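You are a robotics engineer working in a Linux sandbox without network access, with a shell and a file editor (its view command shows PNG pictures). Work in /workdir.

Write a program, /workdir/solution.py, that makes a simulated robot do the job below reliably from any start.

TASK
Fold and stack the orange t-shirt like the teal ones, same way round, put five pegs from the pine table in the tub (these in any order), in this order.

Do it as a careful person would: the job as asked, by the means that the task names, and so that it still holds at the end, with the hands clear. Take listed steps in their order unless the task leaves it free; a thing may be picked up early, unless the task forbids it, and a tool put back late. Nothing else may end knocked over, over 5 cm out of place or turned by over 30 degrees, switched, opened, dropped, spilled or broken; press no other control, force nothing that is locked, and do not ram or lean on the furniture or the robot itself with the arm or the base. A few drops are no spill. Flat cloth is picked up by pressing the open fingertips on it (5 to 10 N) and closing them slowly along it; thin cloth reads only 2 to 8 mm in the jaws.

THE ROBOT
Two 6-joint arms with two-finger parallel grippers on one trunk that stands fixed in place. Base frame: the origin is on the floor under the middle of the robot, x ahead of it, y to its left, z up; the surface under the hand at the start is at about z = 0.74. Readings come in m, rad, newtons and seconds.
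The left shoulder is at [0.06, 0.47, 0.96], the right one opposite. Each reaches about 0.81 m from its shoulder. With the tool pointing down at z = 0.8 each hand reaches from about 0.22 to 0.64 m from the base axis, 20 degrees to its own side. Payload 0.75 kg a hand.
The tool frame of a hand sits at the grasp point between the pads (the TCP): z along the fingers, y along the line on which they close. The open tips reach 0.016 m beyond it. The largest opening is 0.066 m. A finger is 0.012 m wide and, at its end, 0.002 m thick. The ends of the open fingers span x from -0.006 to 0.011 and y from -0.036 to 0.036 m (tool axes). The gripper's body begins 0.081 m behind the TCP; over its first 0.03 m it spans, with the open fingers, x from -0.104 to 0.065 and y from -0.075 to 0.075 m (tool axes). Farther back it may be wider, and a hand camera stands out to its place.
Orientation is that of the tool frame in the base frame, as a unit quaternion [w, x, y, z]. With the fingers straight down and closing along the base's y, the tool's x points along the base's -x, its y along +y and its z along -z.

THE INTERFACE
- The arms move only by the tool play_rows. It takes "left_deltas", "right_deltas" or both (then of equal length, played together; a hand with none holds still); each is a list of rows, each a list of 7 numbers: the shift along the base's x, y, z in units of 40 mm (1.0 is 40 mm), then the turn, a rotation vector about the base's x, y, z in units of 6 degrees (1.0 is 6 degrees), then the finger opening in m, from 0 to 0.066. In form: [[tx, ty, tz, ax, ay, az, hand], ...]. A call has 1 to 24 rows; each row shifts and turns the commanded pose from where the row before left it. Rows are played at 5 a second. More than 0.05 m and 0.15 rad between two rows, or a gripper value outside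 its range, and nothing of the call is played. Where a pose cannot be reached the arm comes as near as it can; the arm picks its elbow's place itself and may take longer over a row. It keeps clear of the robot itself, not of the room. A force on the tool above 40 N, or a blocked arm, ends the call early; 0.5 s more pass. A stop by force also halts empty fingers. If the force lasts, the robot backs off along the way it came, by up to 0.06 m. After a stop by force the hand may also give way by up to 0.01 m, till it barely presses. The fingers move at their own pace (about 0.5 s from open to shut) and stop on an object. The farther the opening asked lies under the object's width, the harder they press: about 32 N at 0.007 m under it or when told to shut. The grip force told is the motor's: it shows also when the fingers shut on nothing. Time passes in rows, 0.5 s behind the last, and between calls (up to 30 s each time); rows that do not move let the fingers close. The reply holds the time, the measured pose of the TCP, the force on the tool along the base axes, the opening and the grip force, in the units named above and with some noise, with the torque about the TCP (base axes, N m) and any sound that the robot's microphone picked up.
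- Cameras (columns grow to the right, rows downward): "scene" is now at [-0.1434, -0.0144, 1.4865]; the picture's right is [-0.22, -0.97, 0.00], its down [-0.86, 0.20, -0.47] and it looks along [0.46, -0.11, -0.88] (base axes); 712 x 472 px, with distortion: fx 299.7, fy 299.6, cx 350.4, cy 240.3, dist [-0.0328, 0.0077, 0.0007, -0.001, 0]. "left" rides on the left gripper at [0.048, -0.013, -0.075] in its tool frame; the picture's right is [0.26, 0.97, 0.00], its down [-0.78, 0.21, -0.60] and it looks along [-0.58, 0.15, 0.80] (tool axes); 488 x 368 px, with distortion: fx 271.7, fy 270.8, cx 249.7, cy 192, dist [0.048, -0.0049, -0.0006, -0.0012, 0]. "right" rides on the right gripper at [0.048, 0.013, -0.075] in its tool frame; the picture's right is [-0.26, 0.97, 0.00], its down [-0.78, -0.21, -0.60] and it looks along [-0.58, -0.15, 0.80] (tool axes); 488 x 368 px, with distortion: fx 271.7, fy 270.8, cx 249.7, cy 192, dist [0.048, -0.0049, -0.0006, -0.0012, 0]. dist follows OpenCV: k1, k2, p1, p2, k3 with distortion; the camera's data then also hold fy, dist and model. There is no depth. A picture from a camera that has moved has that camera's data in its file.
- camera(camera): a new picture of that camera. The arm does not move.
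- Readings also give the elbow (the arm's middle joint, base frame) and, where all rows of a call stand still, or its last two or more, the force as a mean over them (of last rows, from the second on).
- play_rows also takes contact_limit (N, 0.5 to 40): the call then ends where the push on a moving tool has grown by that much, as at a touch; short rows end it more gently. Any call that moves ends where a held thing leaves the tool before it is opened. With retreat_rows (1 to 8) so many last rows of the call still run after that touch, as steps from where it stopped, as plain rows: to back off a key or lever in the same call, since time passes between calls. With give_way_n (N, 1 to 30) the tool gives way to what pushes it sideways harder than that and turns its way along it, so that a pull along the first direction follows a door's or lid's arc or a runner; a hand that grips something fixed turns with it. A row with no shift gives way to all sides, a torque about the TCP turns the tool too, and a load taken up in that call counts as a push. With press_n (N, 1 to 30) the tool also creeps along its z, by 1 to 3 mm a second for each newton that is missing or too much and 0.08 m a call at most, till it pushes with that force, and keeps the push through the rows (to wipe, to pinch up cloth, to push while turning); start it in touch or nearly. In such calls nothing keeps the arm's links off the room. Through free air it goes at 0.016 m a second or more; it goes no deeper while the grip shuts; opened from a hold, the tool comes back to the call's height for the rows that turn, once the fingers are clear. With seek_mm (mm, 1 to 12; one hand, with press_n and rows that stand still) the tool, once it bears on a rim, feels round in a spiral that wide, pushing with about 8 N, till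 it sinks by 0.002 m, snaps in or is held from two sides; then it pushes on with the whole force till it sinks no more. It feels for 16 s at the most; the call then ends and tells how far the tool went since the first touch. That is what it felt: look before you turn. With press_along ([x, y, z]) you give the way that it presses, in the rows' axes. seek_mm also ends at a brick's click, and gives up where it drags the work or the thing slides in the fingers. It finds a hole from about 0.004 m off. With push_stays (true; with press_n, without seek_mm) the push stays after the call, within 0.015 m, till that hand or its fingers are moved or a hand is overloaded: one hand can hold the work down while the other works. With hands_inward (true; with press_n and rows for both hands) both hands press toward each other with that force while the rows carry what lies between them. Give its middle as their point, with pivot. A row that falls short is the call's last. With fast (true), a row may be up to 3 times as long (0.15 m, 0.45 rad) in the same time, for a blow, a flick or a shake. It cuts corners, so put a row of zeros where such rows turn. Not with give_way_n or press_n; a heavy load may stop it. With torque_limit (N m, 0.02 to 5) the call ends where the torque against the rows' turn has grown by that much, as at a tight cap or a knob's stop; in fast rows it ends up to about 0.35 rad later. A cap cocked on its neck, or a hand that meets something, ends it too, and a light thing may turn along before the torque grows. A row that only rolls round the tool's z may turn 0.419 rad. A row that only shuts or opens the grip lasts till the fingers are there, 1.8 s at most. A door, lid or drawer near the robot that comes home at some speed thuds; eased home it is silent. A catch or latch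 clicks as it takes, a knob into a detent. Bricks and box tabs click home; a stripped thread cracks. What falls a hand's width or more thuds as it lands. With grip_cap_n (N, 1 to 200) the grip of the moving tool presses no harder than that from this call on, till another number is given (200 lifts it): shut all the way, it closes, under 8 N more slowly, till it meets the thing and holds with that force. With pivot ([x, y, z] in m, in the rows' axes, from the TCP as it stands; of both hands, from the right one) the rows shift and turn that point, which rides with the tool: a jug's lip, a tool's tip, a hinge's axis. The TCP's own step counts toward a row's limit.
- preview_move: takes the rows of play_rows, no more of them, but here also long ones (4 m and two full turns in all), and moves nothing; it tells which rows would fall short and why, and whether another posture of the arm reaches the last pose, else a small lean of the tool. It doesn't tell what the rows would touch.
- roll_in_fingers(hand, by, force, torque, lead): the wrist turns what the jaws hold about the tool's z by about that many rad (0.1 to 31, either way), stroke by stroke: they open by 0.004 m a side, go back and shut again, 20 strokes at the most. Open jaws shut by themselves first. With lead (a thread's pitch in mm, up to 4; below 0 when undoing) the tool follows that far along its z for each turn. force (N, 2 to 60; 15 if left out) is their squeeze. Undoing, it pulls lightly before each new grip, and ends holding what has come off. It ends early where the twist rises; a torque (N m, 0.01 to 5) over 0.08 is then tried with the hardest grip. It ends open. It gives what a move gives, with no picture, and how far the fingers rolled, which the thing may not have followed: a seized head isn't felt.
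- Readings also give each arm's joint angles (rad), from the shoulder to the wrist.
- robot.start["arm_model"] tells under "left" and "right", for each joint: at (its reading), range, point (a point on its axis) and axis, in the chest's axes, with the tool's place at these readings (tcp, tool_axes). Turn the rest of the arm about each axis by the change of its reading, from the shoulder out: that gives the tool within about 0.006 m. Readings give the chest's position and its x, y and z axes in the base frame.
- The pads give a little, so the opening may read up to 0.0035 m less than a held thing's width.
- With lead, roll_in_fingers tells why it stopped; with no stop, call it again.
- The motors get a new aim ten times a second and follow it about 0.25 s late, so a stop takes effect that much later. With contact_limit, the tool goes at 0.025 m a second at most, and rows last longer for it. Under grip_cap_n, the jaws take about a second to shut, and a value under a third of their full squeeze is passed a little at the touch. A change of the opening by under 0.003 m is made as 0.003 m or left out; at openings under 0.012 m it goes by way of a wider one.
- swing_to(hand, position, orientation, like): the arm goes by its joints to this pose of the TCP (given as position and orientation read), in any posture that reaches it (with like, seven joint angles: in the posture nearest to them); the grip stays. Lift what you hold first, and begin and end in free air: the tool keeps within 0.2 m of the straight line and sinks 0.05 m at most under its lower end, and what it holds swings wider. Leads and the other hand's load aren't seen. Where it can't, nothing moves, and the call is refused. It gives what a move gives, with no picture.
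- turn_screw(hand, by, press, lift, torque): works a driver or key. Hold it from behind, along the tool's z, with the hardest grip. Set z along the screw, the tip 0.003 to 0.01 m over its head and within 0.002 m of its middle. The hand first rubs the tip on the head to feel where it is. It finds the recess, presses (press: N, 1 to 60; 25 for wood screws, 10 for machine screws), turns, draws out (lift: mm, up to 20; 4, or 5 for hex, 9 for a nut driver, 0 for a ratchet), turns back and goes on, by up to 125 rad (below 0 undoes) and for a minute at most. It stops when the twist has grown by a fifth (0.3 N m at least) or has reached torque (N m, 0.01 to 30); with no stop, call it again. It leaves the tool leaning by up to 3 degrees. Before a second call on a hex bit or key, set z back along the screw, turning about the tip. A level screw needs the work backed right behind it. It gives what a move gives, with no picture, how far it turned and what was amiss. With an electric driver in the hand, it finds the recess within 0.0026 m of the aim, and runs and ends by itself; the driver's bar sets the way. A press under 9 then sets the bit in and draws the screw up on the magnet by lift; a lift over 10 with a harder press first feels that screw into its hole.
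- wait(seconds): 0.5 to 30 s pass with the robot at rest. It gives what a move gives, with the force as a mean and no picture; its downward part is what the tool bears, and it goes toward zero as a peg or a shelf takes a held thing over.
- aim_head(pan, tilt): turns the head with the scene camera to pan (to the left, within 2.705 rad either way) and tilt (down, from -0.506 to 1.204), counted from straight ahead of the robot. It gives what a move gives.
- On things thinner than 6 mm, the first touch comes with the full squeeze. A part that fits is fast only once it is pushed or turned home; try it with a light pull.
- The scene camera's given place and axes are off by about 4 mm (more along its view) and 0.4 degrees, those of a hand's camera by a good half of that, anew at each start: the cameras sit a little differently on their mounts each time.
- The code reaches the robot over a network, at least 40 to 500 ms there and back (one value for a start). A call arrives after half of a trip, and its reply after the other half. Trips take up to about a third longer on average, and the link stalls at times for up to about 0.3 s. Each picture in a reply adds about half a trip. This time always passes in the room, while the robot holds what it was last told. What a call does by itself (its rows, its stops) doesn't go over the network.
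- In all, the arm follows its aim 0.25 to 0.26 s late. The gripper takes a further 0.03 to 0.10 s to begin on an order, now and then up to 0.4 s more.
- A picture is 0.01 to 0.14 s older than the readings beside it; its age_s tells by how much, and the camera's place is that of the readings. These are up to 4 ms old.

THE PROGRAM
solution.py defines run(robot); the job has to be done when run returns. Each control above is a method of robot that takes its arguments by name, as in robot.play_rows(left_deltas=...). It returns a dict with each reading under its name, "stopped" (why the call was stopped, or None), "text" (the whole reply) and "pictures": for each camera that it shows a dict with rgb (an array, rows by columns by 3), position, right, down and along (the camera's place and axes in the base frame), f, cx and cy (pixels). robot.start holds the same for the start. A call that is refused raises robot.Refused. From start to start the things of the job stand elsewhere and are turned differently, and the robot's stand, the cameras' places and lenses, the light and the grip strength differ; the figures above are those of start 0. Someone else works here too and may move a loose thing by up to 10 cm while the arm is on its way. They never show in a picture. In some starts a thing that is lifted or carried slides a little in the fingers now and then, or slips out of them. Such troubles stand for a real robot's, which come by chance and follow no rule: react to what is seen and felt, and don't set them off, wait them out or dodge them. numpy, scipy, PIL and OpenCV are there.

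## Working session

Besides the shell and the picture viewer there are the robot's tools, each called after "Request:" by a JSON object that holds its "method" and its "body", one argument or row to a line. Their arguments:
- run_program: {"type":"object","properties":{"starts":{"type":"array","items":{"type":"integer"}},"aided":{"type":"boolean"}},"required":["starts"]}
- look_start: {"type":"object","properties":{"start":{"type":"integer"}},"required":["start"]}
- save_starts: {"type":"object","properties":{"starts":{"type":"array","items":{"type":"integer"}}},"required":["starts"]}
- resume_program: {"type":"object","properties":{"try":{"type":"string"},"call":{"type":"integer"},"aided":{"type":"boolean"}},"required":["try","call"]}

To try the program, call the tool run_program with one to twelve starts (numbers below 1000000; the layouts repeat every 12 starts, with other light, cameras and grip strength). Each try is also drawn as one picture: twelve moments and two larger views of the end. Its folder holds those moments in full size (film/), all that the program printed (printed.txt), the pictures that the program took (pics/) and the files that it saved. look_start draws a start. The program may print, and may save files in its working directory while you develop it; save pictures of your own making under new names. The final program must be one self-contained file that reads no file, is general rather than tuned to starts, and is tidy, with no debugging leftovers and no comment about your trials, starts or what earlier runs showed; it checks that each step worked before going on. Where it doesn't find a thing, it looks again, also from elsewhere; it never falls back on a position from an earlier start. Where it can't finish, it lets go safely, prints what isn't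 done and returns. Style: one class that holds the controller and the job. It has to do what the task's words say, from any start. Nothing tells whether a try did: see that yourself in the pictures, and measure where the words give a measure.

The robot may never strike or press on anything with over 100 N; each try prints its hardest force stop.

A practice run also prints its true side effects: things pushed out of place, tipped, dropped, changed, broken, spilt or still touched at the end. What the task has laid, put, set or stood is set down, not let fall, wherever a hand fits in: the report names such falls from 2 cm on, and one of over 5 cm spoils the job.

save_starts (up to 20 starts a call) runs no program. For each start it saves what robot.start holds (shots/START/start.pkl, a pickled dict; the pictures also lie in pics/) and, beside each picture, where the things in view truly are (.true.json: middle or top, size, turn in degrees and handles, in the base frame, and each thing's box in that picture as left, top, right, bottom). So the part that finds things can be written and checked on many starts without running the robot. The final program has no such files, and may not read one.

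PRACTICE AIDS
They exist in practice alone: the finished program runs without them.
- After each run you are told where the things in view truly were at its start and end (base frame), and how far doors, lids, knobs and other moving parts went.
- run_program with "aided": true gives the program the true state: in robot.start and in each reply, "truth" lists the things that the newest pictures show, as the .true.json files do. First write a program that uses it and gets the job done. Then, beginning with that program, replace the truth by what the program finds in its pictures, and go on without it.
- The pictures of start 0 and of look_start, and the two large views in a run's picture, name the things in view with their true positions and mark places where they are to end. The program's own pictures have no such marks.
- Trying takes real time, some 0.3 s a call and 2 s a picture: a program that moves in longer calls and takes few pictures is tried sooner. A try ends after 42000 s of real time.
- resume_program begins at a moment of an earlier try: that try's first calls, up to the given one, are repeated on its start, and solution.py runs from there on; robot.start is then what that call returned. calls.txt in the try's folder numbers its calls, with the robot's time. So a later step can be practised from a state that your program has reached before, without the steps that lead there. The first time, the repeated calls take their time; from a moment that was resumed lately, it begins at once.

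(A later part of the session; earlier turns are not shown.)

```bash
cd /workdir && cat src/b_shirt.py
```

```text
    # ------------------------------------------------------------------ cloth handling

    def pinch(self, grips, force):
        """Presses open fingers on the cloth and shuts them. Returns where each hand found its place.

        A grip holds: point, height, facing, lean, width, anchor (the way to the finger that stays put,
        or 0) and outline with its heights (a piece of the cloth's edge to aim by). Without that edge
        in view, or with no cloth in the jaws, the hands come away again and the result is None.
        """
        def above(grip, rise, offset=0j):
            return xyz(grip['point'] + offset, grip['height'] + rise), tool(grip['facing'], grip['lean']), grip['width']

        low = {hand: grip['heights'][1] - grip['height'] + 0.024 for hand, grip in grips.items()}
        if not self.move({hand: [self.aim(hand, g['point'], 0.15, g['facing'], g['width'], g['lean']),
                                 above(g, low[hand] + 0.04), above(g, low[hand])] for hand, g in grips.items()}):
            return None
        offsets = {hand: self.peek(hand, 'orange', g['outline'], g['heights']) for hand, g in grips.items()}
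        if None in offsets.values():
            return None
        if max(map(abs, offsets.values())) > 0.004:
            self.move({hand: [above(g, low[hand] + 0.012, offsets[hand]), above(g, low[hand] - 0.004, offsets[hand])]
                       for hand, g in grips.items()})
        self.press({hand: (g['point'] + offsets[hand], g['height']) for hand, g in grips.items()}, force)
        paths = {}
        for hand, grip in grips.items():
            tip, rotation, width = self.command[hand]
            across = rotation.apply([0, width / 2, 0])
            across = np.r_[across[:2] * np.sign(dot(flat(across), grip['anchor'])), -abs(across[2])]
            paths[hand] = [(tip + f * across, rotation, width * (1 - f) * (width * (1 - f) > 0.0124))
                           for f in (0.16, 0.32, 0.48, 0.64, 0.8, 0.92, 1, 1)]
        self.move(paths)
        for _ in range(2):
            self.move({hand: [self.shifted(hand, opening=width) for width in (self.opening(hand) + 0.0032, 0, 0)]
                       for hand in grips if self.state[hand + '_gripper_force'] < 16})
        self.move({hand: [self.shifted(hand, up=0.004 - self.lag(hand)[2])] * 2 for hand in grips})
        if self.holds_cloth(*grips):
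            return offsets
        self.let_go(*grips)
        return None

    def holds_cloth(self, *hands):
        return min(map(self.opening, hands)) > 0.0008

    def let_go(self, *hands, opening=0.03):
        """Opens the fingers and draws them back along their length."""
        self.move({hand: [self.shifted(hand, opening=opening)] for hand in hands})
        paths = {}
        for hand in hands:
            tip, rotation, _ = self.command[hand]
            paths[hand] = [(tip - rotation.apply([0, 0, 0.06]), rotation, opening)]
        self.move(paths, 0.025)

    def slide(self, hand, start, goal, facing, width, height, force, turn=0.0):
        """Drags something over the table with the fingertips, turning them by that angle on the way."""
        lean = self.lean_for(hand, max(start, goal, key=lambda z: abs(z - SHOULDER[hand])), (height - 0.02, 0.06))
        self.go(hand, self.aim(hand, start, height + 0.115, facing, width, lean),
                *[(xyz(start, height + rise), tool(facing, lean), width) for rise in (0.07, 0.035)])
        self.press({hand: (start, height)}, force)
        pressed = self.command[hand][0][2] - TABLE
        self.go(hand, (xyz(goal, pressed), tool(facing * np.exp(1j * turn), lean), width), step=0.015)
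        self.go(hand, self.lifted(hand, height + 0.068))

    # ------------------------------------------------------------------ finding the shirts

    def find(self, view, name, corners, heights, slack, near=None):
        """The frame and the swelling of an outline, sought on the whole table or near a frame; or None."""
        if near is None:
            turns, points = np.arange(-48, 49, 6), self.grid(0.52 - 0.15j, 0.36, 0.7, 0.006)
        else:
            middle = place(near, (corners.real.min() + corners.real.max()) / 2)
            turns, points = np.degrees(np.angle(near[1])) + np.arange(-28, 29, 4), self.grid(middle, 0.3, 0.3, 0.006)
        frame, cover = self.search(self.mask(view, name, points, np.mean(heights)), points, corners, np.radians(turns))
        frame, sizes, match = self.fit(view, name, frame, corners, heights, slack)
        self.note(f'find {cover:.2f} {match:.2f}')
        return (frame, sizes) if cover > 0.4 and match > 0.25 else None

    def find_shirt(self, view, folded):
        """The shirt, of which the sides in `folded` are folded in."""
        def slack(points, normals):
            fold = np.any([normals.imag * side > 0.99 for side in (0, *folded)], axis=0)
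            return [fold, fold * (1 - points.real / CORNER), (normals.real < -0.99) & (len(folded) == 2)]

        halves = [STRIP if side in folded else FLAT for side in (1, -1)]
        return self.find(view, 'orange', both_sides(*halves), (0.003, 0.008 if folded else 0.004), slack)

    def find_packet(self, view, near):
        return self.find(view, 'orange', both_sides(PACKET), (0.008, 0.02), packet_slack, near)

    def find_dropped(self, view, hitch, base):
        """The folded shirt that slipped from the hand at `hitch`, by its crease: the collar may be tucked under."""
        points = self.grid(hitch, 0.3, 0.3, 0.004)
        cloth = points[self.mask(view, 'orange', points, base + 0.02) > 0]
        if len(cloth) < 600:
            return None
        middle = complex(np.median(cloth.real), np.median(cloth.imag))
        heading = unit(hitch - middle)
        ahead = dot(cloth[np.abs(cloth - middle) < 0.16] - middle, heading)
        return (middle + heading * (np.percentile(ahead, 98) + CREASE), -heading), np.zeros(2)

    def find_pile(self, view, near=None):
        return self.find(view, 'teal', both_sides(PACKET), (0.008, 0.034), packet_slack, near)

    def see_shirt(self, folded):
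        view, (frame, sizes) = self.locate('the orange shirt', 'right', self.find_shirt, folded)
        return view, frame, sizes

    # ------------------------------------------------------------------ folding the sides

    def bring_shirt(self, folded, best_place):
        """Slides the shirt by its two ends till it lies where `best_place` wants it, and tells how it lies."""
        for attempt in range(4):
            view, frame, sizes = self.see_shirt(folded)
            goal = best_place(frame)
            ends = ((0.1, 0.38, 0.002), (0.36, 0.08, 0.008))[::-1 if local(frame, goal[0]).real > 0.005 else 1]
            self.note('goal', frame, goal)
            if attempt == 3 or all(abs(place(goal, at) - place(frame, at)) < 0.016 for at, _, _ in ends):
                return view, frame, sizes
            for at, pivot, height in ends:
                start, target = place(frame, at), place(goal, at)
                if abs(target - start) > 0.01:
                    self.slide('right', start, target, frame[1] * 1j, 0.02, height, 7)
                    direction = unit((target - place(frame, pivot)) / (at - pivot))
                    frame = (target - direction * at, direction)

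    def edge_grip(self, frame, side, edge, inward, outline):
        """A grip just inside an edge of one side; the edge is given as if on the left."""
        inward, width = frame[1] * mirror(inward, side), 0.036
        point, facing = place(frame, mirror(edge, side)) + inward * width / 2, inward * 1j * side
        return dict(point=point, height=0.002, facing=facing, width=width, anchor=inward,
                    lean=self.lean_for('right', point, (-0.015, 0.06), along=facing),
                    outline=place(frame, half(outline, side)), heights=(0.003, 0.003))

    def cuff_grip(self, frame, side):
        outline = [0.2 + HEM, ARMPIT, CUFF_LOW, CUFF_HIGH]
        return self.edge_grip(frame, side, (CUFF_LOW + CUFF_HIGH) / 2, 0.5 - 0.866j, outline)

    def stray_grip(self, view, frame, side):
        """A grip on cloth that still lies well outside the fold of that side, or None."""
        points = self.grid(0.23 + 1j * (HALF_WIDTH + 0.1), 0.23, 0.1, 0.004)
        outside = 0.004 * (self.mask(view, 'orange', place(frame, mirror(points, side)), 0.01) > 0).sum(axis=1)
        k = 6 + np.argmax(np.convolve(outside, np.ones(13), 'valid'))
        edge = points[k - 6:k + 7:3, 0] + 1j * outside[k - 6:k + 7:3]
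        self.note(f'stray {side} u={edge[2].real:.2f} {outside[k - 3:k + 4].mean():.3f}')
        return self.edge_grip(frame, side, edge[2], -1j, edge) if outside[k - 3:k + 4].mean() > 0.032 else None

    def lay_over(self, frame, side, grip, force):
        """Pinches an edge and lays it across that side's fold. False if it got no hold.

        It is laid a little toward the collar: so the shirt tapers, and its hem will fit under its shoulders.
        """
        offsets = self.pinch({'right': grip}, force)
        if offsets is None:
            return False
        start, over = flat(self.command['right'][0]), -1j * side * frame[1]
        if not self.go('right', (xyz(start, 0.018), self.command['right'][1], 0)) or not self.holds_cloth('right'):
            self.let_go('right')
            return False
        fold, top, bow, end = (0.095, 0.06, 0.014, 0.028) if side > 0 else (0.09, 0.055, 0.011, 0.027)
        held = local(frame, grip['point'] + grip['anchor'] * grip['width'] / 2)
        goal = place(frame, np.conj(held) + 2j * side * (fold + self.V['df']) + self.V['du']) + offsets['right']
        top *= min(1, 0.4 + abs(goal - start) / 0.3)
        turn, lean, path = frame[1] ** 2 / grip['facing'] ** 2, -0.61 * over, []
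        for f in (0.05, 0.12, 0.2, 0.3, 0.42, 0.55, 0.7, 0.85, 1):
            point = start + (goal - start) * f - frame[1] * bow * np.sin(np.pi * f)
            height = np.interp(f, [0, 0.12, 0.3, 0.55, 1], [0.018, 0.8 * top, top, top, end])
            path.append(self.aim('right', point, height, grip['facing'] * turn ** f, 0,
                                 grip['lean'] * (1 - f) + lean * f))
        if not self.go('right', *path, step=0.047):
            self.let_go('right')
            return True

        def leaving(on, rise, opening):
            return self.aim('right', goal + over * (0.04 * np.exp(0.3j * side) + on), height + rise,
                            grip['facing'] * turn, opening, lean)

        self.go('right', self.shifted('right', up=0.5 * np.clip(self.lag('right')[2], -0.012, 0.012), opening=0.012))
        height = self.command['right'][0][2] - TABLE
        self.go('right', leaving(0, 0.002, 0.012), step=0.02)
        self.go('right', leaving(0.008, 0.012, 0.03), leaving(0.016, 0.024, 0.05), leaving(0.02, 0.07, 0.05),
                step=0.025)
        return True

    def fold_side(self, side, folded):
        """Folds one more side in, and then whatever is left lying outside its fold."""
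        def cuff_in_reach(frame):
            for _ in range(40):
                if abs(self.cuff_grip(frame, side)['point'] - SHOULDER['right']) > 0.685:
                    frame = (frame[0] - (0.005 if frame[0].real > 0.255 else 0.005j), frame[1])
            return frame

        _, frame, _ = self.bring_shirt(folded, cuff_in_reach)
        grip = self.cuff_grip(frame, side)
        for attempt in range(4):
            if self.lay_over(frame, side, grip, 9 + attempt):
                folded = folded | {side}
            view, frame, _ = self.see_shirt(folded)
            self.note('side', frame)
            grip = self.stray_grip(view, frame, side) if side in folded else self.cuff_grip(frame, side)
            if grip is None:
                return
        raise RuntimeError('a side of the shirt would not stay folded in')

    # ------------------------------------------------------------------ folding the hem up

    @staticmethod
    def hem_place(frame):
        """The nearest frame at which the left hand reaches both the hem and the place where it is laid."""
        direction = np.exp(1j * np.clip(np.angle(frame[1]), 0, 0.16))
        origin = place(frame, 0.36) - 0.36 * direction
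        origin += direction * max(0, 0.243 - place((origin, direction), 0.09j).real)
        for _ in range(60):
            taken = origin + direction * (0.03 + 0.07j)
            laid = origin + direction * ((COLLAR_X - origin.real) / direction.real - 0.045 + 0.07j)
            if abs(taken - SHOULDER['left']) < 0.645 and abs(laid - SHOULDER['left']) < 0.675:
                break
            origin += 0.005j
        return origin, direction

    def hem_corner(self, view, frame, sizes, side):
        """That corner of the hem, as if on the left: the fitted outline's, unless no cloth is near it."""
        wide, taper, longer = sizes
        corner = -np.clip(longer, -0.02, 0.01) + 1j * (HALF_WIDTH + wide + taper)
        points = self.grid(0.05 + 0.07j, 0.1, 0.08, 0.003)
        cloth = points[self.mask(view, 'orange', place(frame, mirror(points, side)), 0.005) > 0]
        nearest = min(cloth, key=lambda point: abs(point - corner), default=corner)
        self.note(f'corner {side} {nearest - corner:.3f}')
        return nearest if abs(nearest - corner) > 0.02 else corner

    def hem_grip(self, frame, corner, hand, inset):
        """A grip on that hand's corner of the hem, with the fingers pointing inward so that both hands have room."""
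        side, width = SIDE[hand], 0.05
        inward = -1j * side * frame[1]
        point = place(frame, mirror(corner + inset, side))
        lean = self.lean_for(hand, point, (-0.01, 0.07), 0.44 * inward, along=inward)
        return dict(point=point, height=0.002 + width / 2 * np.sin(abs(lean)), facing=frame[1], width=width, anchor=0j,
                    lean=lean, outline=place(frame, half([corner.real + 0.02j, corner, corner + 0.07], side)),
                    heights=(0.005, 0.01))

    def take_hem(self, view, frame, sizes, attempt):
        """Lifts the hem by its corners. Gives where on the shirt each hand holds it, or None."""
        inset = 0.012 - 0.01j + 0.005 * attempt * (1 - 1j)
        grips = {hand: self.hem_grip(frame, self.hem_corner(view, frame, sizes, SIDE[hand]), hand, inset)
                 for hand in HANDS}
        offsets = self.pinch(grips, 9 + attempt)
        if offsets is None:
            return None
        lifted = self.move({hand: [self.shifted(hand, 0.01 * frame[1], 0.03)] for hand in HANDS}, 0.02)
        if lifted and self.holds_cloth(*HANDS):
            return {hand: 1j * local(frame, grips[hand]['point']).imag + offsets[hand] / frame[1] for hand in HANDS}
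        self.let_go(*HANDS)
        return None

    def lay_hem(self, view, frame, sizes, held, reach):
        """Draws the shirt nearer by the hem and lays that on its upper half.

        Gives the shirt's new frame, or None if the hem slipped and the shirt is not folded.
        """
< truncated lines 259-331 >
... (-pile[1] / across) ** np.linspace(0, 1, 20)
        points = np.r_[start, first + away * (TRAIL + 1j * radius), second + home * (short + 1j * radius), end]
        gone = np.r_[0, np.cumsum(np.abs(np.diff(points)))]
        even = np.linspace(0, gone[-1], round(100 * gone[-1]) + 1)
        return np.interp(even, gone, points), unit(np.interp(even, gone, np.r_[heading, away, home, -pile[1]]))

    def sight_crease(self, name, frame, sizes, facing, heights):
        """How far from where it is expected the right hand finds a crease, looking down on each end of it."""
        corner, offsets = CREASE - sizes[1] + 1j * (HALF_WIDTH + sizes[0]), []
        self.go('right', self.lifted('right', 0.12))
        for side in (-1, 1):
            point = place(frame, mirror(corner + 0.012, side))
            poses = [self.aim('right', point, heights[1] + rise, facing, OPEN) for rise in (0.08, 0.035)]
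            self.go('right', *poses, step=0.045)
            outline = place(frame, half([corner - 0.05j, corner, corner + 0.06], side))
            offsets.append(self.peek('right', name, outline, heights))
        return np.mean([offset or 0j for offset in offsets])

    def grip_crease(self, frame, sizes, facing, base, attempt):
        """Pinches the middle of the crease and lifts it. Gives how far along `facing` from it the hand is, or None."""
        heights = (base + 0.008, base + 0.025)
        middle = CREASE - sizes[1] + 1j * (self.sight_crease('orange', frame, sizes, facing, heights) / frame[1]).imag
        point = place(frame, middle + 0.01 + 0.004 * attempt)
        grip = dict(point=point, height=base + 0.004, facing=facing, width=0.05, anchor=0j, heights=heights,
                    lean=self.lean_for('right', point, (-0.015, 0.08)),
                    outline=place(frame, middle + np.array([-0.06j, 0.06j])))
        if not self.pinch({'right': grip}, 10 + attempt):
            return None
        aside = dot(flat(self.measured('right')[0]) - point, facing)
        if self.go('right', self.lifted('right', base + 0.025), step=0.02) and self.holds_cloth('right'):
            return aside
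        self.let_go('right')
        return None

    def tow(self, points, headings, start, end):
        """Draws the held crease along a stretch of its way. Gives how far it got.

        At first the fingers lean back, so that the crease's ends come over with its middle. At the
        pile the hand goes high, so that little of the shirt's weight drags on it.
        """
        last = len(points) - 1
        marks = np.r_[0, 4, 10, FLIPPED, FLIPPED + 8, last - np.r_[48, 36, 25, 13, 5, 3, 1, 0]]
        heights = 0.06, 0.085, 0.11, 0.11, 0.098, 0.098, 0.11, 0.11, 0.145, 0.145, 0.125, 0.09, 0.065

        def pose(k):
            point, height = points[k] + flat(np.clip(self.lag('right'), -0.01, 0.01)), np.interp(k, marks, heights)
            along = np.interp(k, [FLIPPED + 3, FLIPPED + 20], [headings[0], unit(point - SHOULDER['right'])])
            back = -headings[k] * np.interp(k, [0, 10, FLIPPED + 8], [0, 0.7, 0])
            lean = self.lean_for('right', point, (height,), back, unit(along))
            return self.aim('right', point, height, 1j * headings[k], 0, lean)

        for _ in range(3):
            ahead = [pose(k) for k in range(start + 1, end + 1) if (end - k) % 3 == 0 or k > last - 6]
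            if self.go('right', *ahead, step=0.047):
                return end
            start += np.argmin(np.abs(points[start:end] - flat(self.command['right'][0])))
            if not self.holds_cloth('right'):
                break
        return start

    def trailing(self, view, hitch, heading):
        """By what angle the collar end trails to the right of its heading, seen from the hand."""
        angles, radii = np.linspace(-1.1, 1.1, 111), np.arange(0.08, 0.25, 0.003)[:, None]
        cloth = self.mask(view, 'orange', hitch - heading * radii * np.exp(1j * angles), 0.01) > 0
        length = np.median((cloth * radii).max(axis=0)[np.abs(angles) < 0.45])
        band = (cloth & (np.abs(radii - length + 0.0225) < 0.0125)).sum(axis=0)
        self.note(f'trailing {np.degrees(band @ angles / max(1, band.sum())):.1f} length {length:.3f} n {band.sum()}')
        return band @ angles / band.sum() + 0.2 if band.sum() > 200 else None

    def haul(self, way, pile, offset, done):
        """Tows the shirt on from where it is, steering by the camera. Gives the way, the pile and how far it got."""
        (points, headings), swerve, marks = way, np.zeros(len(way[0])), np.arange(len(way[0]))
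        last = marks[-1]
        for until, gain in ((FLIPPED, 0), (last - 48, 0), (last - 33, 1), (last - 24, 1.5), (last, 0)):
            if until <= done:
                continue
            done = self.tow(points + 1j * headings * swerve, headings, done, until)
            if done == last or done < until or not self.holds_cloth('right'):
                break
            view = self.photo('scene')
            self.note('carry')
            now = until == last - 48 and self.find_pile(view, pile)
            if now and abs(place(now[0], MIDDLE) - place(pile, MIDDLE)) > 0.02:
                share = np.clip((marks - done) / 15, 0, 1)
                points = points + share * (place(now[0], local(pile, points)) - points)
                headings, pile = headings * (now[0][1] / pile[1]) ** share, now[0]
            angle = gain and self.trailing(view, flat(self.measured('right')[0]) - offset / 2, headings[done])
            if angle:
                against = np.clip(gain * (TRAIL * angle - swerve[done]), -0.05, 0.05)
                self.note(f'steer {against:.3f}')
                swerve = np.interp(marks, [done, done + 6, last - 16, last - 6], [swerve[done], against, against, 0])
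        return (points, headings), pile, done

    def sight_pile(self):
        """The pile's frame, and within it the frame at which the top view shows the pile."""
        for _ in range(3):
            pile, sizes = self.locate('the teal pile', 'right', self.find_pile)[1]
            seen = self.find_pile(self.top_view(pile), pile)
            if seen and abs(place(seen[0], MIDDLE) - place(pile, MIDDLE)) < 0.06:
                return pile, sizes, (local(pile, seen[0][0]), seen[0][1] / pile[1])
        raise RuntimeError('the hand could not see the teal pile')

    def stack(self, frame):
        """Draws the folded shirt by its crease over itself, so that the collar comes up, and onto the pile.

        Gives the pile's frame for the scene camera, in the top view and for the fingers.
        """
        done, base, sought = 0, 0.0, (self.find_packet, frame)
        pile, pile_sizes, bias = self.sight_pile()
        offset = self.sight_crease('teal', pile, pile_sizes, -1j * pile[1], (0.008, 0.034))
        for attempt in range(4):
            _, (frame, sizes) = self.locate('the folded shirt', 'right', *sought)
            self.note('regrip' if attempt else 'packet', frame, pile)
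            heading = -frame[1] if done else frame[1]
            aside = self.grip_crease(frame, sizes, 1j * heading, base, attempt)
            if aside is None:
                continue
            if not done:
                end = place(pile, CREASE - sizes[1] - pile_sizes[1] + 0.007 - 1j * aside) + offset
                self.note(f'aside {aside:.3f} end {local(pile, end):.3f}')
                way = self.route(flat(self.command['right'][0]), heading, pile, end)
                self.go('right', self.shifted('right', up=0.035))
            way, pile, done = self.haul(way, pile, offset, done)
            kept = self.holds_cloth('right')
            self.let_go('right', opening=0.035)
            if kept and done == len(way[0]) - 1:
                return pile, (place(pile, bias[0]), pile[1] * bias[1]), (pile[0] + offset, pile[1])
            done = np.argmin(np.abs(way[0] - flat(self.command['right'][0])))
            if done <= 20:
                done = 0
            else:
                base = PILE_TOP * (done > len(way[0]) - 100 * LENGTH)
                sought = (self.find_dropped, way[0][done], base)
        raise RuntimeError('the folded shirt could not be brought onto the pile')

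    # ------------------------------------------------------------------ squaring the stack

    def top_view(self, pile):
        """The right hand's picture of the pile, always from one pose, so that the arm's errors stay the same."""
        self.park('right')
        return self.watch('right', place(pile, MIDDLE), PILE_TOP, 0.38, pile[1])

    def collar_offset(self, view, pile):
        """How far the dark arc of the collar's seam lies from its place on the pile."""
        points, shifts = self.grid(0.41 + 0j, 0.08, 0.14, 0.001), self.grid(0j, 0.025, 0.06, 0.002).reshape(-1, 1)
        red, _, light = self.sample(view, place(pile, points), PILE_TOP + 0.008)
        coarse, fine = (cv2.GaussianBlur(np.log(light + 0.02), (0, 0), blur) for blur in (4, 1.5))
        dark = np.clip(coarse - fine, -0.03, 0.03) * cv2.erode((red > 0.25).astype(np.uint8), np.ones((9, 9)))
        arc = 0.022 - 0.058 * np.exp(1j * np.linspace(-1.3, 1.3, 60))
        arcs = (0.42 + shifts + arc * np.exp(1j * shifts.imag / 0.17) - points[0, 0]).astype(np.complex64) / 0.001
        scores = cv2.remap(cv2.GaussianBlur(dark, (0, 0), 2), arcs.imag, arcs.real, cv2.INTER_LINEAR).mean(axis=1)
        if scores.max() < 0.007:
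            raise RuntimeError('the collar does not show on top of the pile')
        self.note(f'collar {shifts[scores.argmax(), 0]:.3f} {scores.max():.4f}')
        return shifts[scores.argmax(), 0] + 0.003j

    def overhangs(self, view, name, pile, height):
        """For each way out from the pile's middle: how far that colour stands over its edge, and where on the edge."""
        points, found = self.grid(0j, 0.2, 0.18, 0.002), {}
        mask = (self.mask(view, name, place(pile, points + MIDDLE), height) > 0).astype(np.uint8)
        count, labels = cv2.connectedComponents(cv2.morphologyEx(mask, cv2.MORPH_OPEN, np.ones((3, 3))))
        cloth = max((points[labels == k] for k in range(1, count)), key=len, default=np.zeros(1))
        for out, edge in ((1, LENGTH / 2), (-1, LENGTH / 2), (1j, HALF_WIDTH), (-1j, HALF_WIDTH)):
            beyond = cloth / out - edge
            along = np.median(beyond[beyond.real > beyond.real.max() - 0.005].imag)
            found[out] = beyond.real.max(), MIDDLE + out * (edge + 1j * np.clip(along, -0.08, 0.08))
        self.note(f'over {name} ' + ' '.join(f'{s[0]*1e3:.0f}' for s in found.values()))
        return found

    def middle_line(self, view, pile, at, otherwise):
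        """How far to the left of the pile's middle the shirt's lies at that place along it, if both sides show."""
        along, gaps = at + np.linspace(-0.025, 0.025, 11), []
        for out in (1j, -1j):
            found = self.edges(view, 'orange', place(pile, along + out * HALF_WIDTH), np.full(11, out * pile[1]),
                               PILE_TOP + 0.014, 0.045)
            gaps.append(found[np.isfinite(found)])
        return (np.median(gaps[0]) - np.median(gaps[1])) / 2 if min(map(len, gaps)) >= 3 else otherwise

    def stroke(self, pile, waist, chest):
        """Draws and turns the shirt back over the pile by the errors of its two ends, pressing on the worse one."""
        at, error = (0.365, chest) if abs(chest) + 0.003 > abs(waist) else (0.285, waist)
        start = at + 1j * error.imag - 0.03 * unit(error)
        start += np.clip(start.real, 0.275, 0.378) - start.real
        goal = start - unit(error) * min(abs(error) + 0.005, 0.035)
        self.note(f'stroke {waist * 1e3:.0f} {chest * 1e3:.0f}')
        self.slide('right', place(pile, start), place(pile, goal), -1j * pile[1], 0.05, PILE_TOP + 0.003, 6,
                   np.clip(self.V['twist'] * (waist - chest).imag, -0.3, 0.3))

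    def flatten(self, pile):
        """Presses the folds of the stacked shirt down with the open fingertips. Gives the height that they felt."""
        felt = []
        for point in place(pile, np.array([0.375 - 0.055j, 0.266 - 0.064j, 0.266, 0.266 + 0.064j, 0.375 + 0.055j])):
            self.go('right', self.lifted('right', 0.11),
                    *[self.aim('right', point, height, -1j * pile[1], 0.045) for height in (0.11, 0.075)])
            self.press({'right': (point, PILE_TOP + 0.004)}, 4)
            felt.append(self.measured('right')[0][2] - TABLE)
        return np.median(felt)

    def pat(self, pile, out, excess, edge, height):
        """Pushes cloth that stands over a side of the pile back with the sides of the open fingers."""
        def pose(point, level):
            return self.aim('right', place(pile, point - 0.009j), level, -1j * pile[1], 0.04)

        start = edge + out * (excess + 0.025)
        self.go('right', pose(start, 0.14), pose(start, height - 0.008))
        lag = self.lag('right')
        self.go('right', pose(edge - 0.002 * out + flat(lag) / pile[1], height + lag[2]), step=0.01)
        self.go('right', pose(start, height + lag[2]), pose(start, 0.14), step=0.025)

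    def square_up(self, pile, pile_seen, pile_felt):
        """Strokes the shirt to the middle of the pile, presses it flat and pats its sides in."""
        strokes, pats, top = 0, 0, None
        while True:
            view = self.top_view(pile)
            showing = self.overhangs(view, 'teal', pile_seen, PILE_TOP - 0.008)
            pushed = sum(out * (excess + 0.005) for out, (excess, _) in showing.items() if excess > 0.008)
            pile_seen, pile_felt = [(place(frame, pushed), frame[1]) for frame in (pile_seen, pile_felt)]
            self.note('pat', pile, pile_seen)
            collar = self.collar_offset(view, pile_seen).imag
            over = self.overhangs(view, 'orange', pile_seen, PILE_TOP + 0.014)
            ahead, behind, left, right = (excess for excess, _ in over.values())
            waist = complex((ahead - behind) / 2, self.middle_line(view, pile_seen, 0.265, 0))
            chest = complex(waist.real, 0.3 * collar + 0.6 * self.middle_line(view, pile_seen, 0.39, collar))
            self.note(f'ends {waist * 1e3:.0f} {chest * 1e3:.0f}')
            if strokes < 3 and max(abs(waist), abs(chest)) > (0.009 if top is None else 0.014):
                self.stroke(pile_felt, waist, chest)
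                strokes += 1
            elif top is None:
                top = self.flatten(pile_felt)
            elif pats < 3 and max(left, right, left + right) > 0.0165:
                out, pats = 1j if left > right else -1j, pats + 1
                self.pat(pile_felt, out, *over[out], top - 0.001 - 0.002 * pats)
            elif max(ahead, behind, left, right, abs(ahead + behind), abs(left + right)) > 0.025:
                raise RuntimeError('the shirt does not lie square on the pile')
            else:
                return

    def shirt(self):
        self.fold_side(-1, set())
        self.fold_side(1, {-1})
        self.square_up(*self.stack(self.fold_hem()))
```

```bash
cd /workdir && sed -n 255,335p src/b_shirt.py; cat mk.py; cat rep.sh; ls src dev; cat src/v29.py; head -c 300 solution.py; tail -50 solution.py
```

```text
        """Draws the shirt nearer by the hem and lays that on its upper half.

        Gives the shirt's new frame, or None if the hem slipped and the shirt is not folded.
        """
        def pose(hand, along, height, inward):
            narrower = np.interp(along, [0.2, 0.35], [0, self.V['narrow'][hand]]) * SIDE[hand]
            tip, rotation, _ = self.aim(hand, place(frame, along + held[hand] - 1j * narrower), height, frame[1], 0,
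                                        -1j * SIDE[hand] * frame[1] * inward)
            return tip + np.clip(self.lag(hand), -0.02, 0.02), rotation, 0

        def carry(*stops):
            for rest in (stops, stops[-1:]):
                if not any(map(self.holds_cloth, HANDS)):
                    break
                if self.move({hand: [pose(hand, *stop) for stop in rest] for hand in HANDS}, 0.03):
                    break

        upper_end = both_sides(STRIP[1:] + [0.33 + 1j * sizes[0], 1j * sizes[0], 0, 0])
        shoulders, normals = border(place(frame, upper_end), 0.005)
        shoulders += normals * self.edges(view, 'orange', shoulders, normals, 0.006, 0.025)
        known = ~np.isnan(shoulders)
        back = (HEM_X - frame[0].real) / frame[1].real
        drawn = frame[1] * min(0, back + COLLAR_X - HEM_X - NECK.real)
        carry((max(back, 0.01), 0.13, 0.55))
        if not self.holds_cloth(*HANDS):
            carry((0.01, 0.02, 0.44))
            self.let_go(*HANDS)
            return None
        carry((back, 0.228, 0.84))
        drift, seen = self.offset(self.photo('scene'), 'orange', shoulders[known] + drawn, normals[known],
                                  (0.006, 0.006), 0.04)
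        self.note('top', (frame[0] + drawn, frame[1]), drift / frame[1], seen / frame[1])
        frame = (frame[0] + drawn + drift * (len(seen) >= 5), frame[1])
        I = 0.38 + 4.5 * sum(self.V['narrow'].values())
        carry((0.215, 0.175, 0.5), (0.295, 0.12, I), (0.35, 0.065, I))
        kept = self.holds_cloth(*HANDS)
        carry((reach, 0.03, I))
        self.let_go(*HANDS, opening=0.025)
        return frame if kept or self.shows_crease(frame) else None

    def shows_crease(self, frame):
        """Whether the shirt near this frame ends about where a folded one does."""
        view = self.survey()
        found = self.find_packet(view, frame)
        crease = border(place(found[0] if found else frame, CREASE + np.array([-0.08j, 0.08j])))
        return np.mean(np.isfinite(self.edges(view, 'orange', *crease, 0.008, 0.035))) > 0.5

    def fold_hem(self):
        """Folds the shirt in half with both hands and gives its frame."""
        for attempt in range(4):
            view, frame, sizes = self.bring_shirt({1, -1}, self.hem_place)
            self.note('strip', frame)
            held = self.take_hem(view, frame, sizes, attempt)
            frame = held and self.lay_hem(view, frame, sizes, held, 0.35 - 0.005 * attempt)
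            if frame:
                return frame
        raise RuntimeError('the hem could not be folded up')

    # ------------------------------------------------------------------ stacking

    @staticmethod
    def route(start, heading, pile, end):
        """The crease's way, straight on and then round to the right onto the pile from behind.

        The shirt follows the hand like a trailer. Gives the hand's place and the shirt's heading
        for each centimetre.
        """
        radius = 0.08
        first = start + heading * (0.01 * FLIPPED - TRAIL - 1j * radius)
        for straight in np.arange(0.22, 0.055, -0.01):
            short = np.interp(straight, [0.08, 0.16], [0.095, TRAIL])
            second = end + pile[1] * (short + straight + 1j * radius)
            if abs(second - SHOULDER['right']) + np.hypot(radius, short) < 0.68:
                break
        across = unit(second - first)
        away = heading * (across / heading) ** np.linspace(0, 1, 20)
        home = across * (-pile[1] / across) ** np.linspace(0, 1, 20)
        points = np.r_[start, first + away * (TRAIL + 1j * radius), second + home * (short + 1j * radius), end]
        gone = np.r_[0, np.cumsum(np.abs(np.diff(points)))]
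        even = np.linspace(0, gone[-1], round(100 * gone[-1]) + 1)
        return np.interp(even, gone, points), unit(np.interp(even, gone, np.r_[heading, away, home, -pile[1]]))
import sys,glob,pickle,os
c='dev/starts.pkl'
S=pickle.load(open(c,'rb')) if os.path.exists(c) else {}
for f in glob.glob('shots/*/start.pkl'):
    n=int(f.split('/')[1])
    if n not in S.values(): S[tuple(pickle.load(open(f,'rb'))['right_position'])]=n
pickle.dump(S,open(c,'wb'))
parts=sorted(glob.glob('src/[a-d]_*.py'))+['src/z_dev.py','src/'+sys.argv[1]]
open('solution.py','w').write(''.join(open(a).read() for a in parts)+f'\nSTART={S!r}\n')
compile(open('solution.py').read(),'s','exec')
sh tws.sh $1; python3 q.py $1; python3 hc.py $1; python3 sk.py $1; grep -H 'NOTE.*ends' runs/$1*/log.txt | sed 's/runs.[0-9]*_start//;s/.log.txt: *NOTE//' | awk '{a[$1]=a[$1]" ["$4" "$5"]"} END{for(k in a)print k,a[k]}' | sort
dev:
a_base_v15.py
b2.py
b3.py
b4.py
b_shirt_H.py
b_shirt_S.py
b_shirt_v15.py
base.py
c_pegs_v15.py
e1.py
e2.py
e3.py
e4.py
e5.py
e6.py
e7.py
starts.pkl
v16
v17
v19
v21
v23
v24
v25
v26

src:
a_base.py
b_shirt.py
c_pegs.py
v12.py
v13.py
v14.py
v15.py
v16.py
v17.py
v18.py
v19.py
v20.py
v21.py
v22.py
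v23.py
v24.py
v25.py
v27.py
v28.py
v29.py
vr.py
z_dev.py
BASE = dict(twist=12, only='shirt', narrow=dict(right=0.007, left=0.013), du=0.025, df=0)
def variant(n):
    return dict(du=0.018, df=0.001) if n % 12 in (0, 2, 5, 7, 9, 11) else {}
"""Fold the orange t-shirt, stack it on the teal pile, then put five pegs in the tub.

Points and directions on the table are complex numbers (x + iy in the base frame) and heights
count from the table top. A frame is (origin, direction); on the shirt the real axis runs from the
hem to the collar. A        for fn, nth, hands, frac in s.V.get('slips', ()):
            if (fn, nth) == (who, c[who]): s.robot.inject = (hands, frac)
        ok = super().move(paths, step, **o)
        for h in paths:
            r = s.state; z = s.measured(h)[1].apply([0, 0, 1])
            say(f"{f.f_code.co_name:9.9s} #{s.robot.n} t={r['time_s']:.0f}/{time.time()-s.robot.t0:.0f} {h[0]} tip={np.round(s.measured(h)[0]-[0,0,TABLE],3).tolist()} lag={np.round(s.lag(h)*1e3).astype(int).tolist()} L={np.degrees(np.arccos(min(1, -z[2]))):.0f} F={np.round(r[h+'_contact_force']).astype(int).tolist()} o={r[h+'_opening']*1e3:.1f} g={r[h+'_gripper_force']:.0f} {r['stopped'] or ''}".replace(', ', ','))
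        for l in s.state['text'].split('\n') if paths else ():
            if 'short' in l or 'sound' in l or 'heard' in l: say('   !!', l[:200])
        return ok
    def offset(s, view, name, points, normals, *a, **k):
        e, seen = super().offset(view, name, points, normals, *a, **k); N = np.c_[seen.real, seen.imag]
        say('   PEEK', f'#{s.robot.n}', view['camera'], name, len(points), np.round(np.linalg.eigvalsh(N.T @ N)).astype(int).tolist(), cz(e * 1e3, 1)); return e, seen
    def find(s, view, name, *a, **k):
        r = super().find(view, name, *a, **k)
        say('   FIND', f'#{s.robot.n}', view['camera'], name, *((cf(r[0]), 'mid', cz(place(r[0], MIDDLE)), np.round(r[1] * 1e3).tolist()) if r else ['None']), s.q); return r
    def note(s, tag, frame=None, *more):
        if tag.startswith('find'): s.q = tag[5:]; return
        if tag == 'carry':
            say('   SNAP carry', s.robot.n); frame = s.pile; s.count += 1
            if s.count == s.V.get('quit'): raise Budget()
        if frame is None: say('   NOTE', f'#{s.robot.n}', tag); return
        if tag == 'goal': say('   GOAL', cf(more[0])); return
        if tag == 'pat': say('   SNAP pat', s.robot.n, cf(more[0]))
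        if tag == 'top': say('   SNAP', tag, s.robot.n, cf(frame), 'drift', cz(more[0] * 1e3, 0))
        t = s.robot.truth.get('orange t-shirt')
        uv = lambda p: cz(local(frame, complex(*p[:2])))[:-1] + f',{p[2]-TABLE:.3f})'
        if t: say('   SHIRT', tag, 'own', *map(uv, t['own_corners']), 'neck', uv(t['neck']), f"top {t['top_z']-TABLE:.3f} mid", uv(t['centre']))
        if tag in ('end', 'packet') and t: say('   CORNERS', tag, *map(uv, t['corners']))
        if tag in ('carry', 'pat'):
            for k, t in s.robot.truth.items():
                if k.startswith('folded') and k.endswith('2'): say('   TEAL', uv(t['centre']), 'hand', uv(s.measured('right')[0]))
        if tag == 'end':
            for k, t in s.robot.truth.items():
                if k.startswith('folded'): say('   PILE', uv(t['centre']), round(t['yaw'] + 90 - np.degrees(np.angle(frame[1])), 1))
        if tag in ('strip', 'packet'):
            s.watch('right', place(frame, MIDDLE if tag == 'packet' else 0.21), 0.01, 0.46 if tag == 'strip' else 0.36, frame[1])
            say('   SNAP', tag, s.robot.n, cf(frame))
        if tag == 'strip': s.park('right')
        if tag == 'packet': s.pile = more[0]
def run(robot):
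    n = START.get(tuple(robot.start['right_position']))
    job = Dev(Spy(robot)); job.V = variant(n); say(n, job.V); job.V = {**BASE, **job.V}
    try: getattr(job, job.V.get('only', 'run'))()
    except Budget: say('BUDGET')
    except RuntimeError as e: print(e)
BASE = dict(twist=12, only='shirt', narrow=dict(right=0.007, left=0.013), du=0.025, df=0)
def variant(n):
    return dict(du=0.018, df=0.001) if n % 12 in (0, 2, 5, 7, 9, 11) else {}

START={(0.351, -0.0427, 1.0256): 3, (0.323, -0.1458, 1.0637): 56, (0.2848, -0.054, 0.9461): 23, (0.2788, -0.0799, 1.0441): 8, (0.2891, -0.0219, 1.0541): 5, (0.2891, -0.024, 1.0571): 17, (0.2886, 0.0184, 0.9444): 21, (0.2905, 0.0043, 1.0489): 9, (0.32, -0.1519, 1.0179): 48, (0.3506, -0.0445, 0.987): 2, (0.335, -0.1146, 0.9781): 68, (0.3506, -0.0521, 1.0132): 11, (0.3302, -0.1277, 0.9856): 25, (0.3761, -0.1822, 0.9784): 13, (0.2844, -0.0572, 1.0435): 6, (0.3528, -0.0214, 0.9641): 14, (0.3398, -0.0986, 0.987): 19, (0.3245, -0.142, 1.0575): 60, (0.2742, -0.0944, 1.0533): 49, (0.3865, -0.1588, 0.9775): 24, (0.328, -0.1343, 1.0492): 55, (0.3385, -0.1038, 0.975): 36, (0.3251, -0.1413, 1.0): 67, (0.3319, -0.1236, 1.0416): 7, (0.3257, -0.1389, 1.0597): 0, (0.3392, -0.1007, 0.9843): 31, (0.3284, -0.1322, 0.9991): 44, (0.3539, -0.0142, 0.9728): 22, (0.3209, -0.1499, 1.0622): 20, (0.3522, -0.042, 1.0315): 10, (0.2876, -0.039, 1.0452): 18, (0.3433, -0.0837, 0.9943): 15, (0.329, -0.1304, 1.0001): 43, (0.3202, -0.1511, 1.0509): 32, (0.3268, -0.137, 1.0598): 37, (0.3734, -0.1883, 1.0156): 12, (0.2902, -0.0041, 1.0387): 16, (0.289, 0.003, 0.9452): 4, (0.3338, -0.1188, 1.0378): 61, (0.2703, -0.1057, 1.0615): 1, (0.2805, -0.073, 1.0426): 39, (0.2903, 0.0076, 1.0437): 33, (0.3459, -0.0748, 1.0053): 42, (0.3463, -0.0744, 1.0154): 35, (0.3525, -0.0301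, 0.9993): 26, (0.2882, -0.031, 1.0721): 27, (0.3514, -0.0459, 1.0027): 46, (0.2886, -0.0171, 0.9453): 29, (0.2883, -0.0248, 0.9448): 30, (0.2886, -0.0265, 1.0129): 53, (0.3457, -0.0733, 0.9695): 51, (0.289, 0.0002, 0.9451): 52, (0.3461, -0.0723, 0.9986): 41, (0.3393, -0.1019, 0.9873): 47, (0.2902, -0.0071, 1.0577): 45, (0.2907, -0.0042, 1.0527): 50, (0.2878, 0.03, 0.9447): 40, (0.2888, -0.0257, 1.0727): 38, (0.2888, 0.0127, 0.9448): 28, (0.2894, 0.0008, 0.9448): 34, (0.2886, 0.0195, 0.9446): 64, (0.2894, 0.0003, 0.945): 69, (0.3512, -0.0464, 1.0279): 54, (0.2873, -0.0411, 1.0708): 62, (0.3439, -0.0824, 1.0057): 63, (0.2816, -0.0688, 0.9468): 71, (0.3544, -0.0065, 0.9812): 70, (0.3541, -0.0102, 0.9826): 57, (0.3527, -0.0278, 0.9897): 65, (0.2834, -0.0626, 1.033): 59, (0.3472, -0.0699, 1.0011): 66, (0.3503, -0.0538, 1.0187): 58, (0.285, -0.0563, 1.071): 83, (0.3883, -0.1551, 0.9796): 84, (0.2823, -0.0661, 1.0612): 75, (0.3421, -0.0878, 0.968): 87, (0.3366, -0.111, 1.0236): 79, (0.2879, 0.0276, 0.9447): 76, (0.3509, -0.0452, 0.9953): 74, (0.2825, -0.0638, 1.0565): 77, (0.3524, -0.0302, 0.985): 89, (0.2895, 0.0074, 0.9912): 81, (0.2862, -0.0489, 1.0726): 90, (0.328, -0.1333, 1.0262): 85, (0.2715, -0.1029, 1.0603): 80, (0.2705, -0.1049, 1.0591): 72, (0.3721, -0.1915, 1.0151): 91, (0.2891, 0.0016, 0.945): 88, (0.3513, -0.0421, 1.0232): 86, (0.2828, -0.062, 0.9457): 78, (0.2771, -0.0851, 1.0496): 73, (0.3535, -0.0222, 0.9881): 82, (0.3284, -0.1322, 1.0273): 108, (0.2769, -0.0858, 1.047): 132, (0.2787, -0.0801, 0.9679): 128, (0.3379, -0.1056, 1.0109): 109, (0.3393, -0.1011, 0.9723): 139, (0.3343, -0.1162, 1.0518): 120, (0.3781, -0.1784, 1.0045): 121, (0.3274, -0.1356, 1.0541): 116, (0.2705, -0.1059, 1.064): 115, (0.3777, -0.1794, 0.9908): 133, (0.3361, -0.1122, 1.02): 127, (0.3785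, -0.1776, 0.9883): 140, (0.2746, -0.0941, 1.0726): 176, (0.3333, -0.1199, 1.0202): 175, (0.3218, -0.1476, 1.0376): 152, (0.2782, -0.0828, 1.0716): 169, (0.3278, -0.1335, 0.9927): 151, (0.3383, -0.1033, 0.9764): 156, (0.2741, -0.0952, 1.0706): 145, (0.3344, -0.1162, 1.0003): 144, (0.3208, -0.1501, 1.0322): 163, (0.3318, -0.1245, 1.0118): 157, (0.3751, -0.1848, 1.0175): 164, (0.2689, -0.1085, 1.061): 168, (0.3394, -0.1001, 1.0022): 181, (0.2901, -0.0092, 1.0405): 184, (0.2904, 0.0029, 1.0368): 190, (0.2896, -0.0129, 0.9986): 189, (0.3815, -0.1701, 0.9894): 180, (0.352, -0.0363, 1.0011): 182, (0.3353, -0.1144, 1.0377): 187, (0.2743, -0.095, 1.0731): 188, (0.3507, -0.0407, 0.9788): 183, (0.2868, -0.0428, 1.0542): 185, (0.289, -0.0252, 1.0603): 186, (0.28, -0.0757, 1.059): 191}
```

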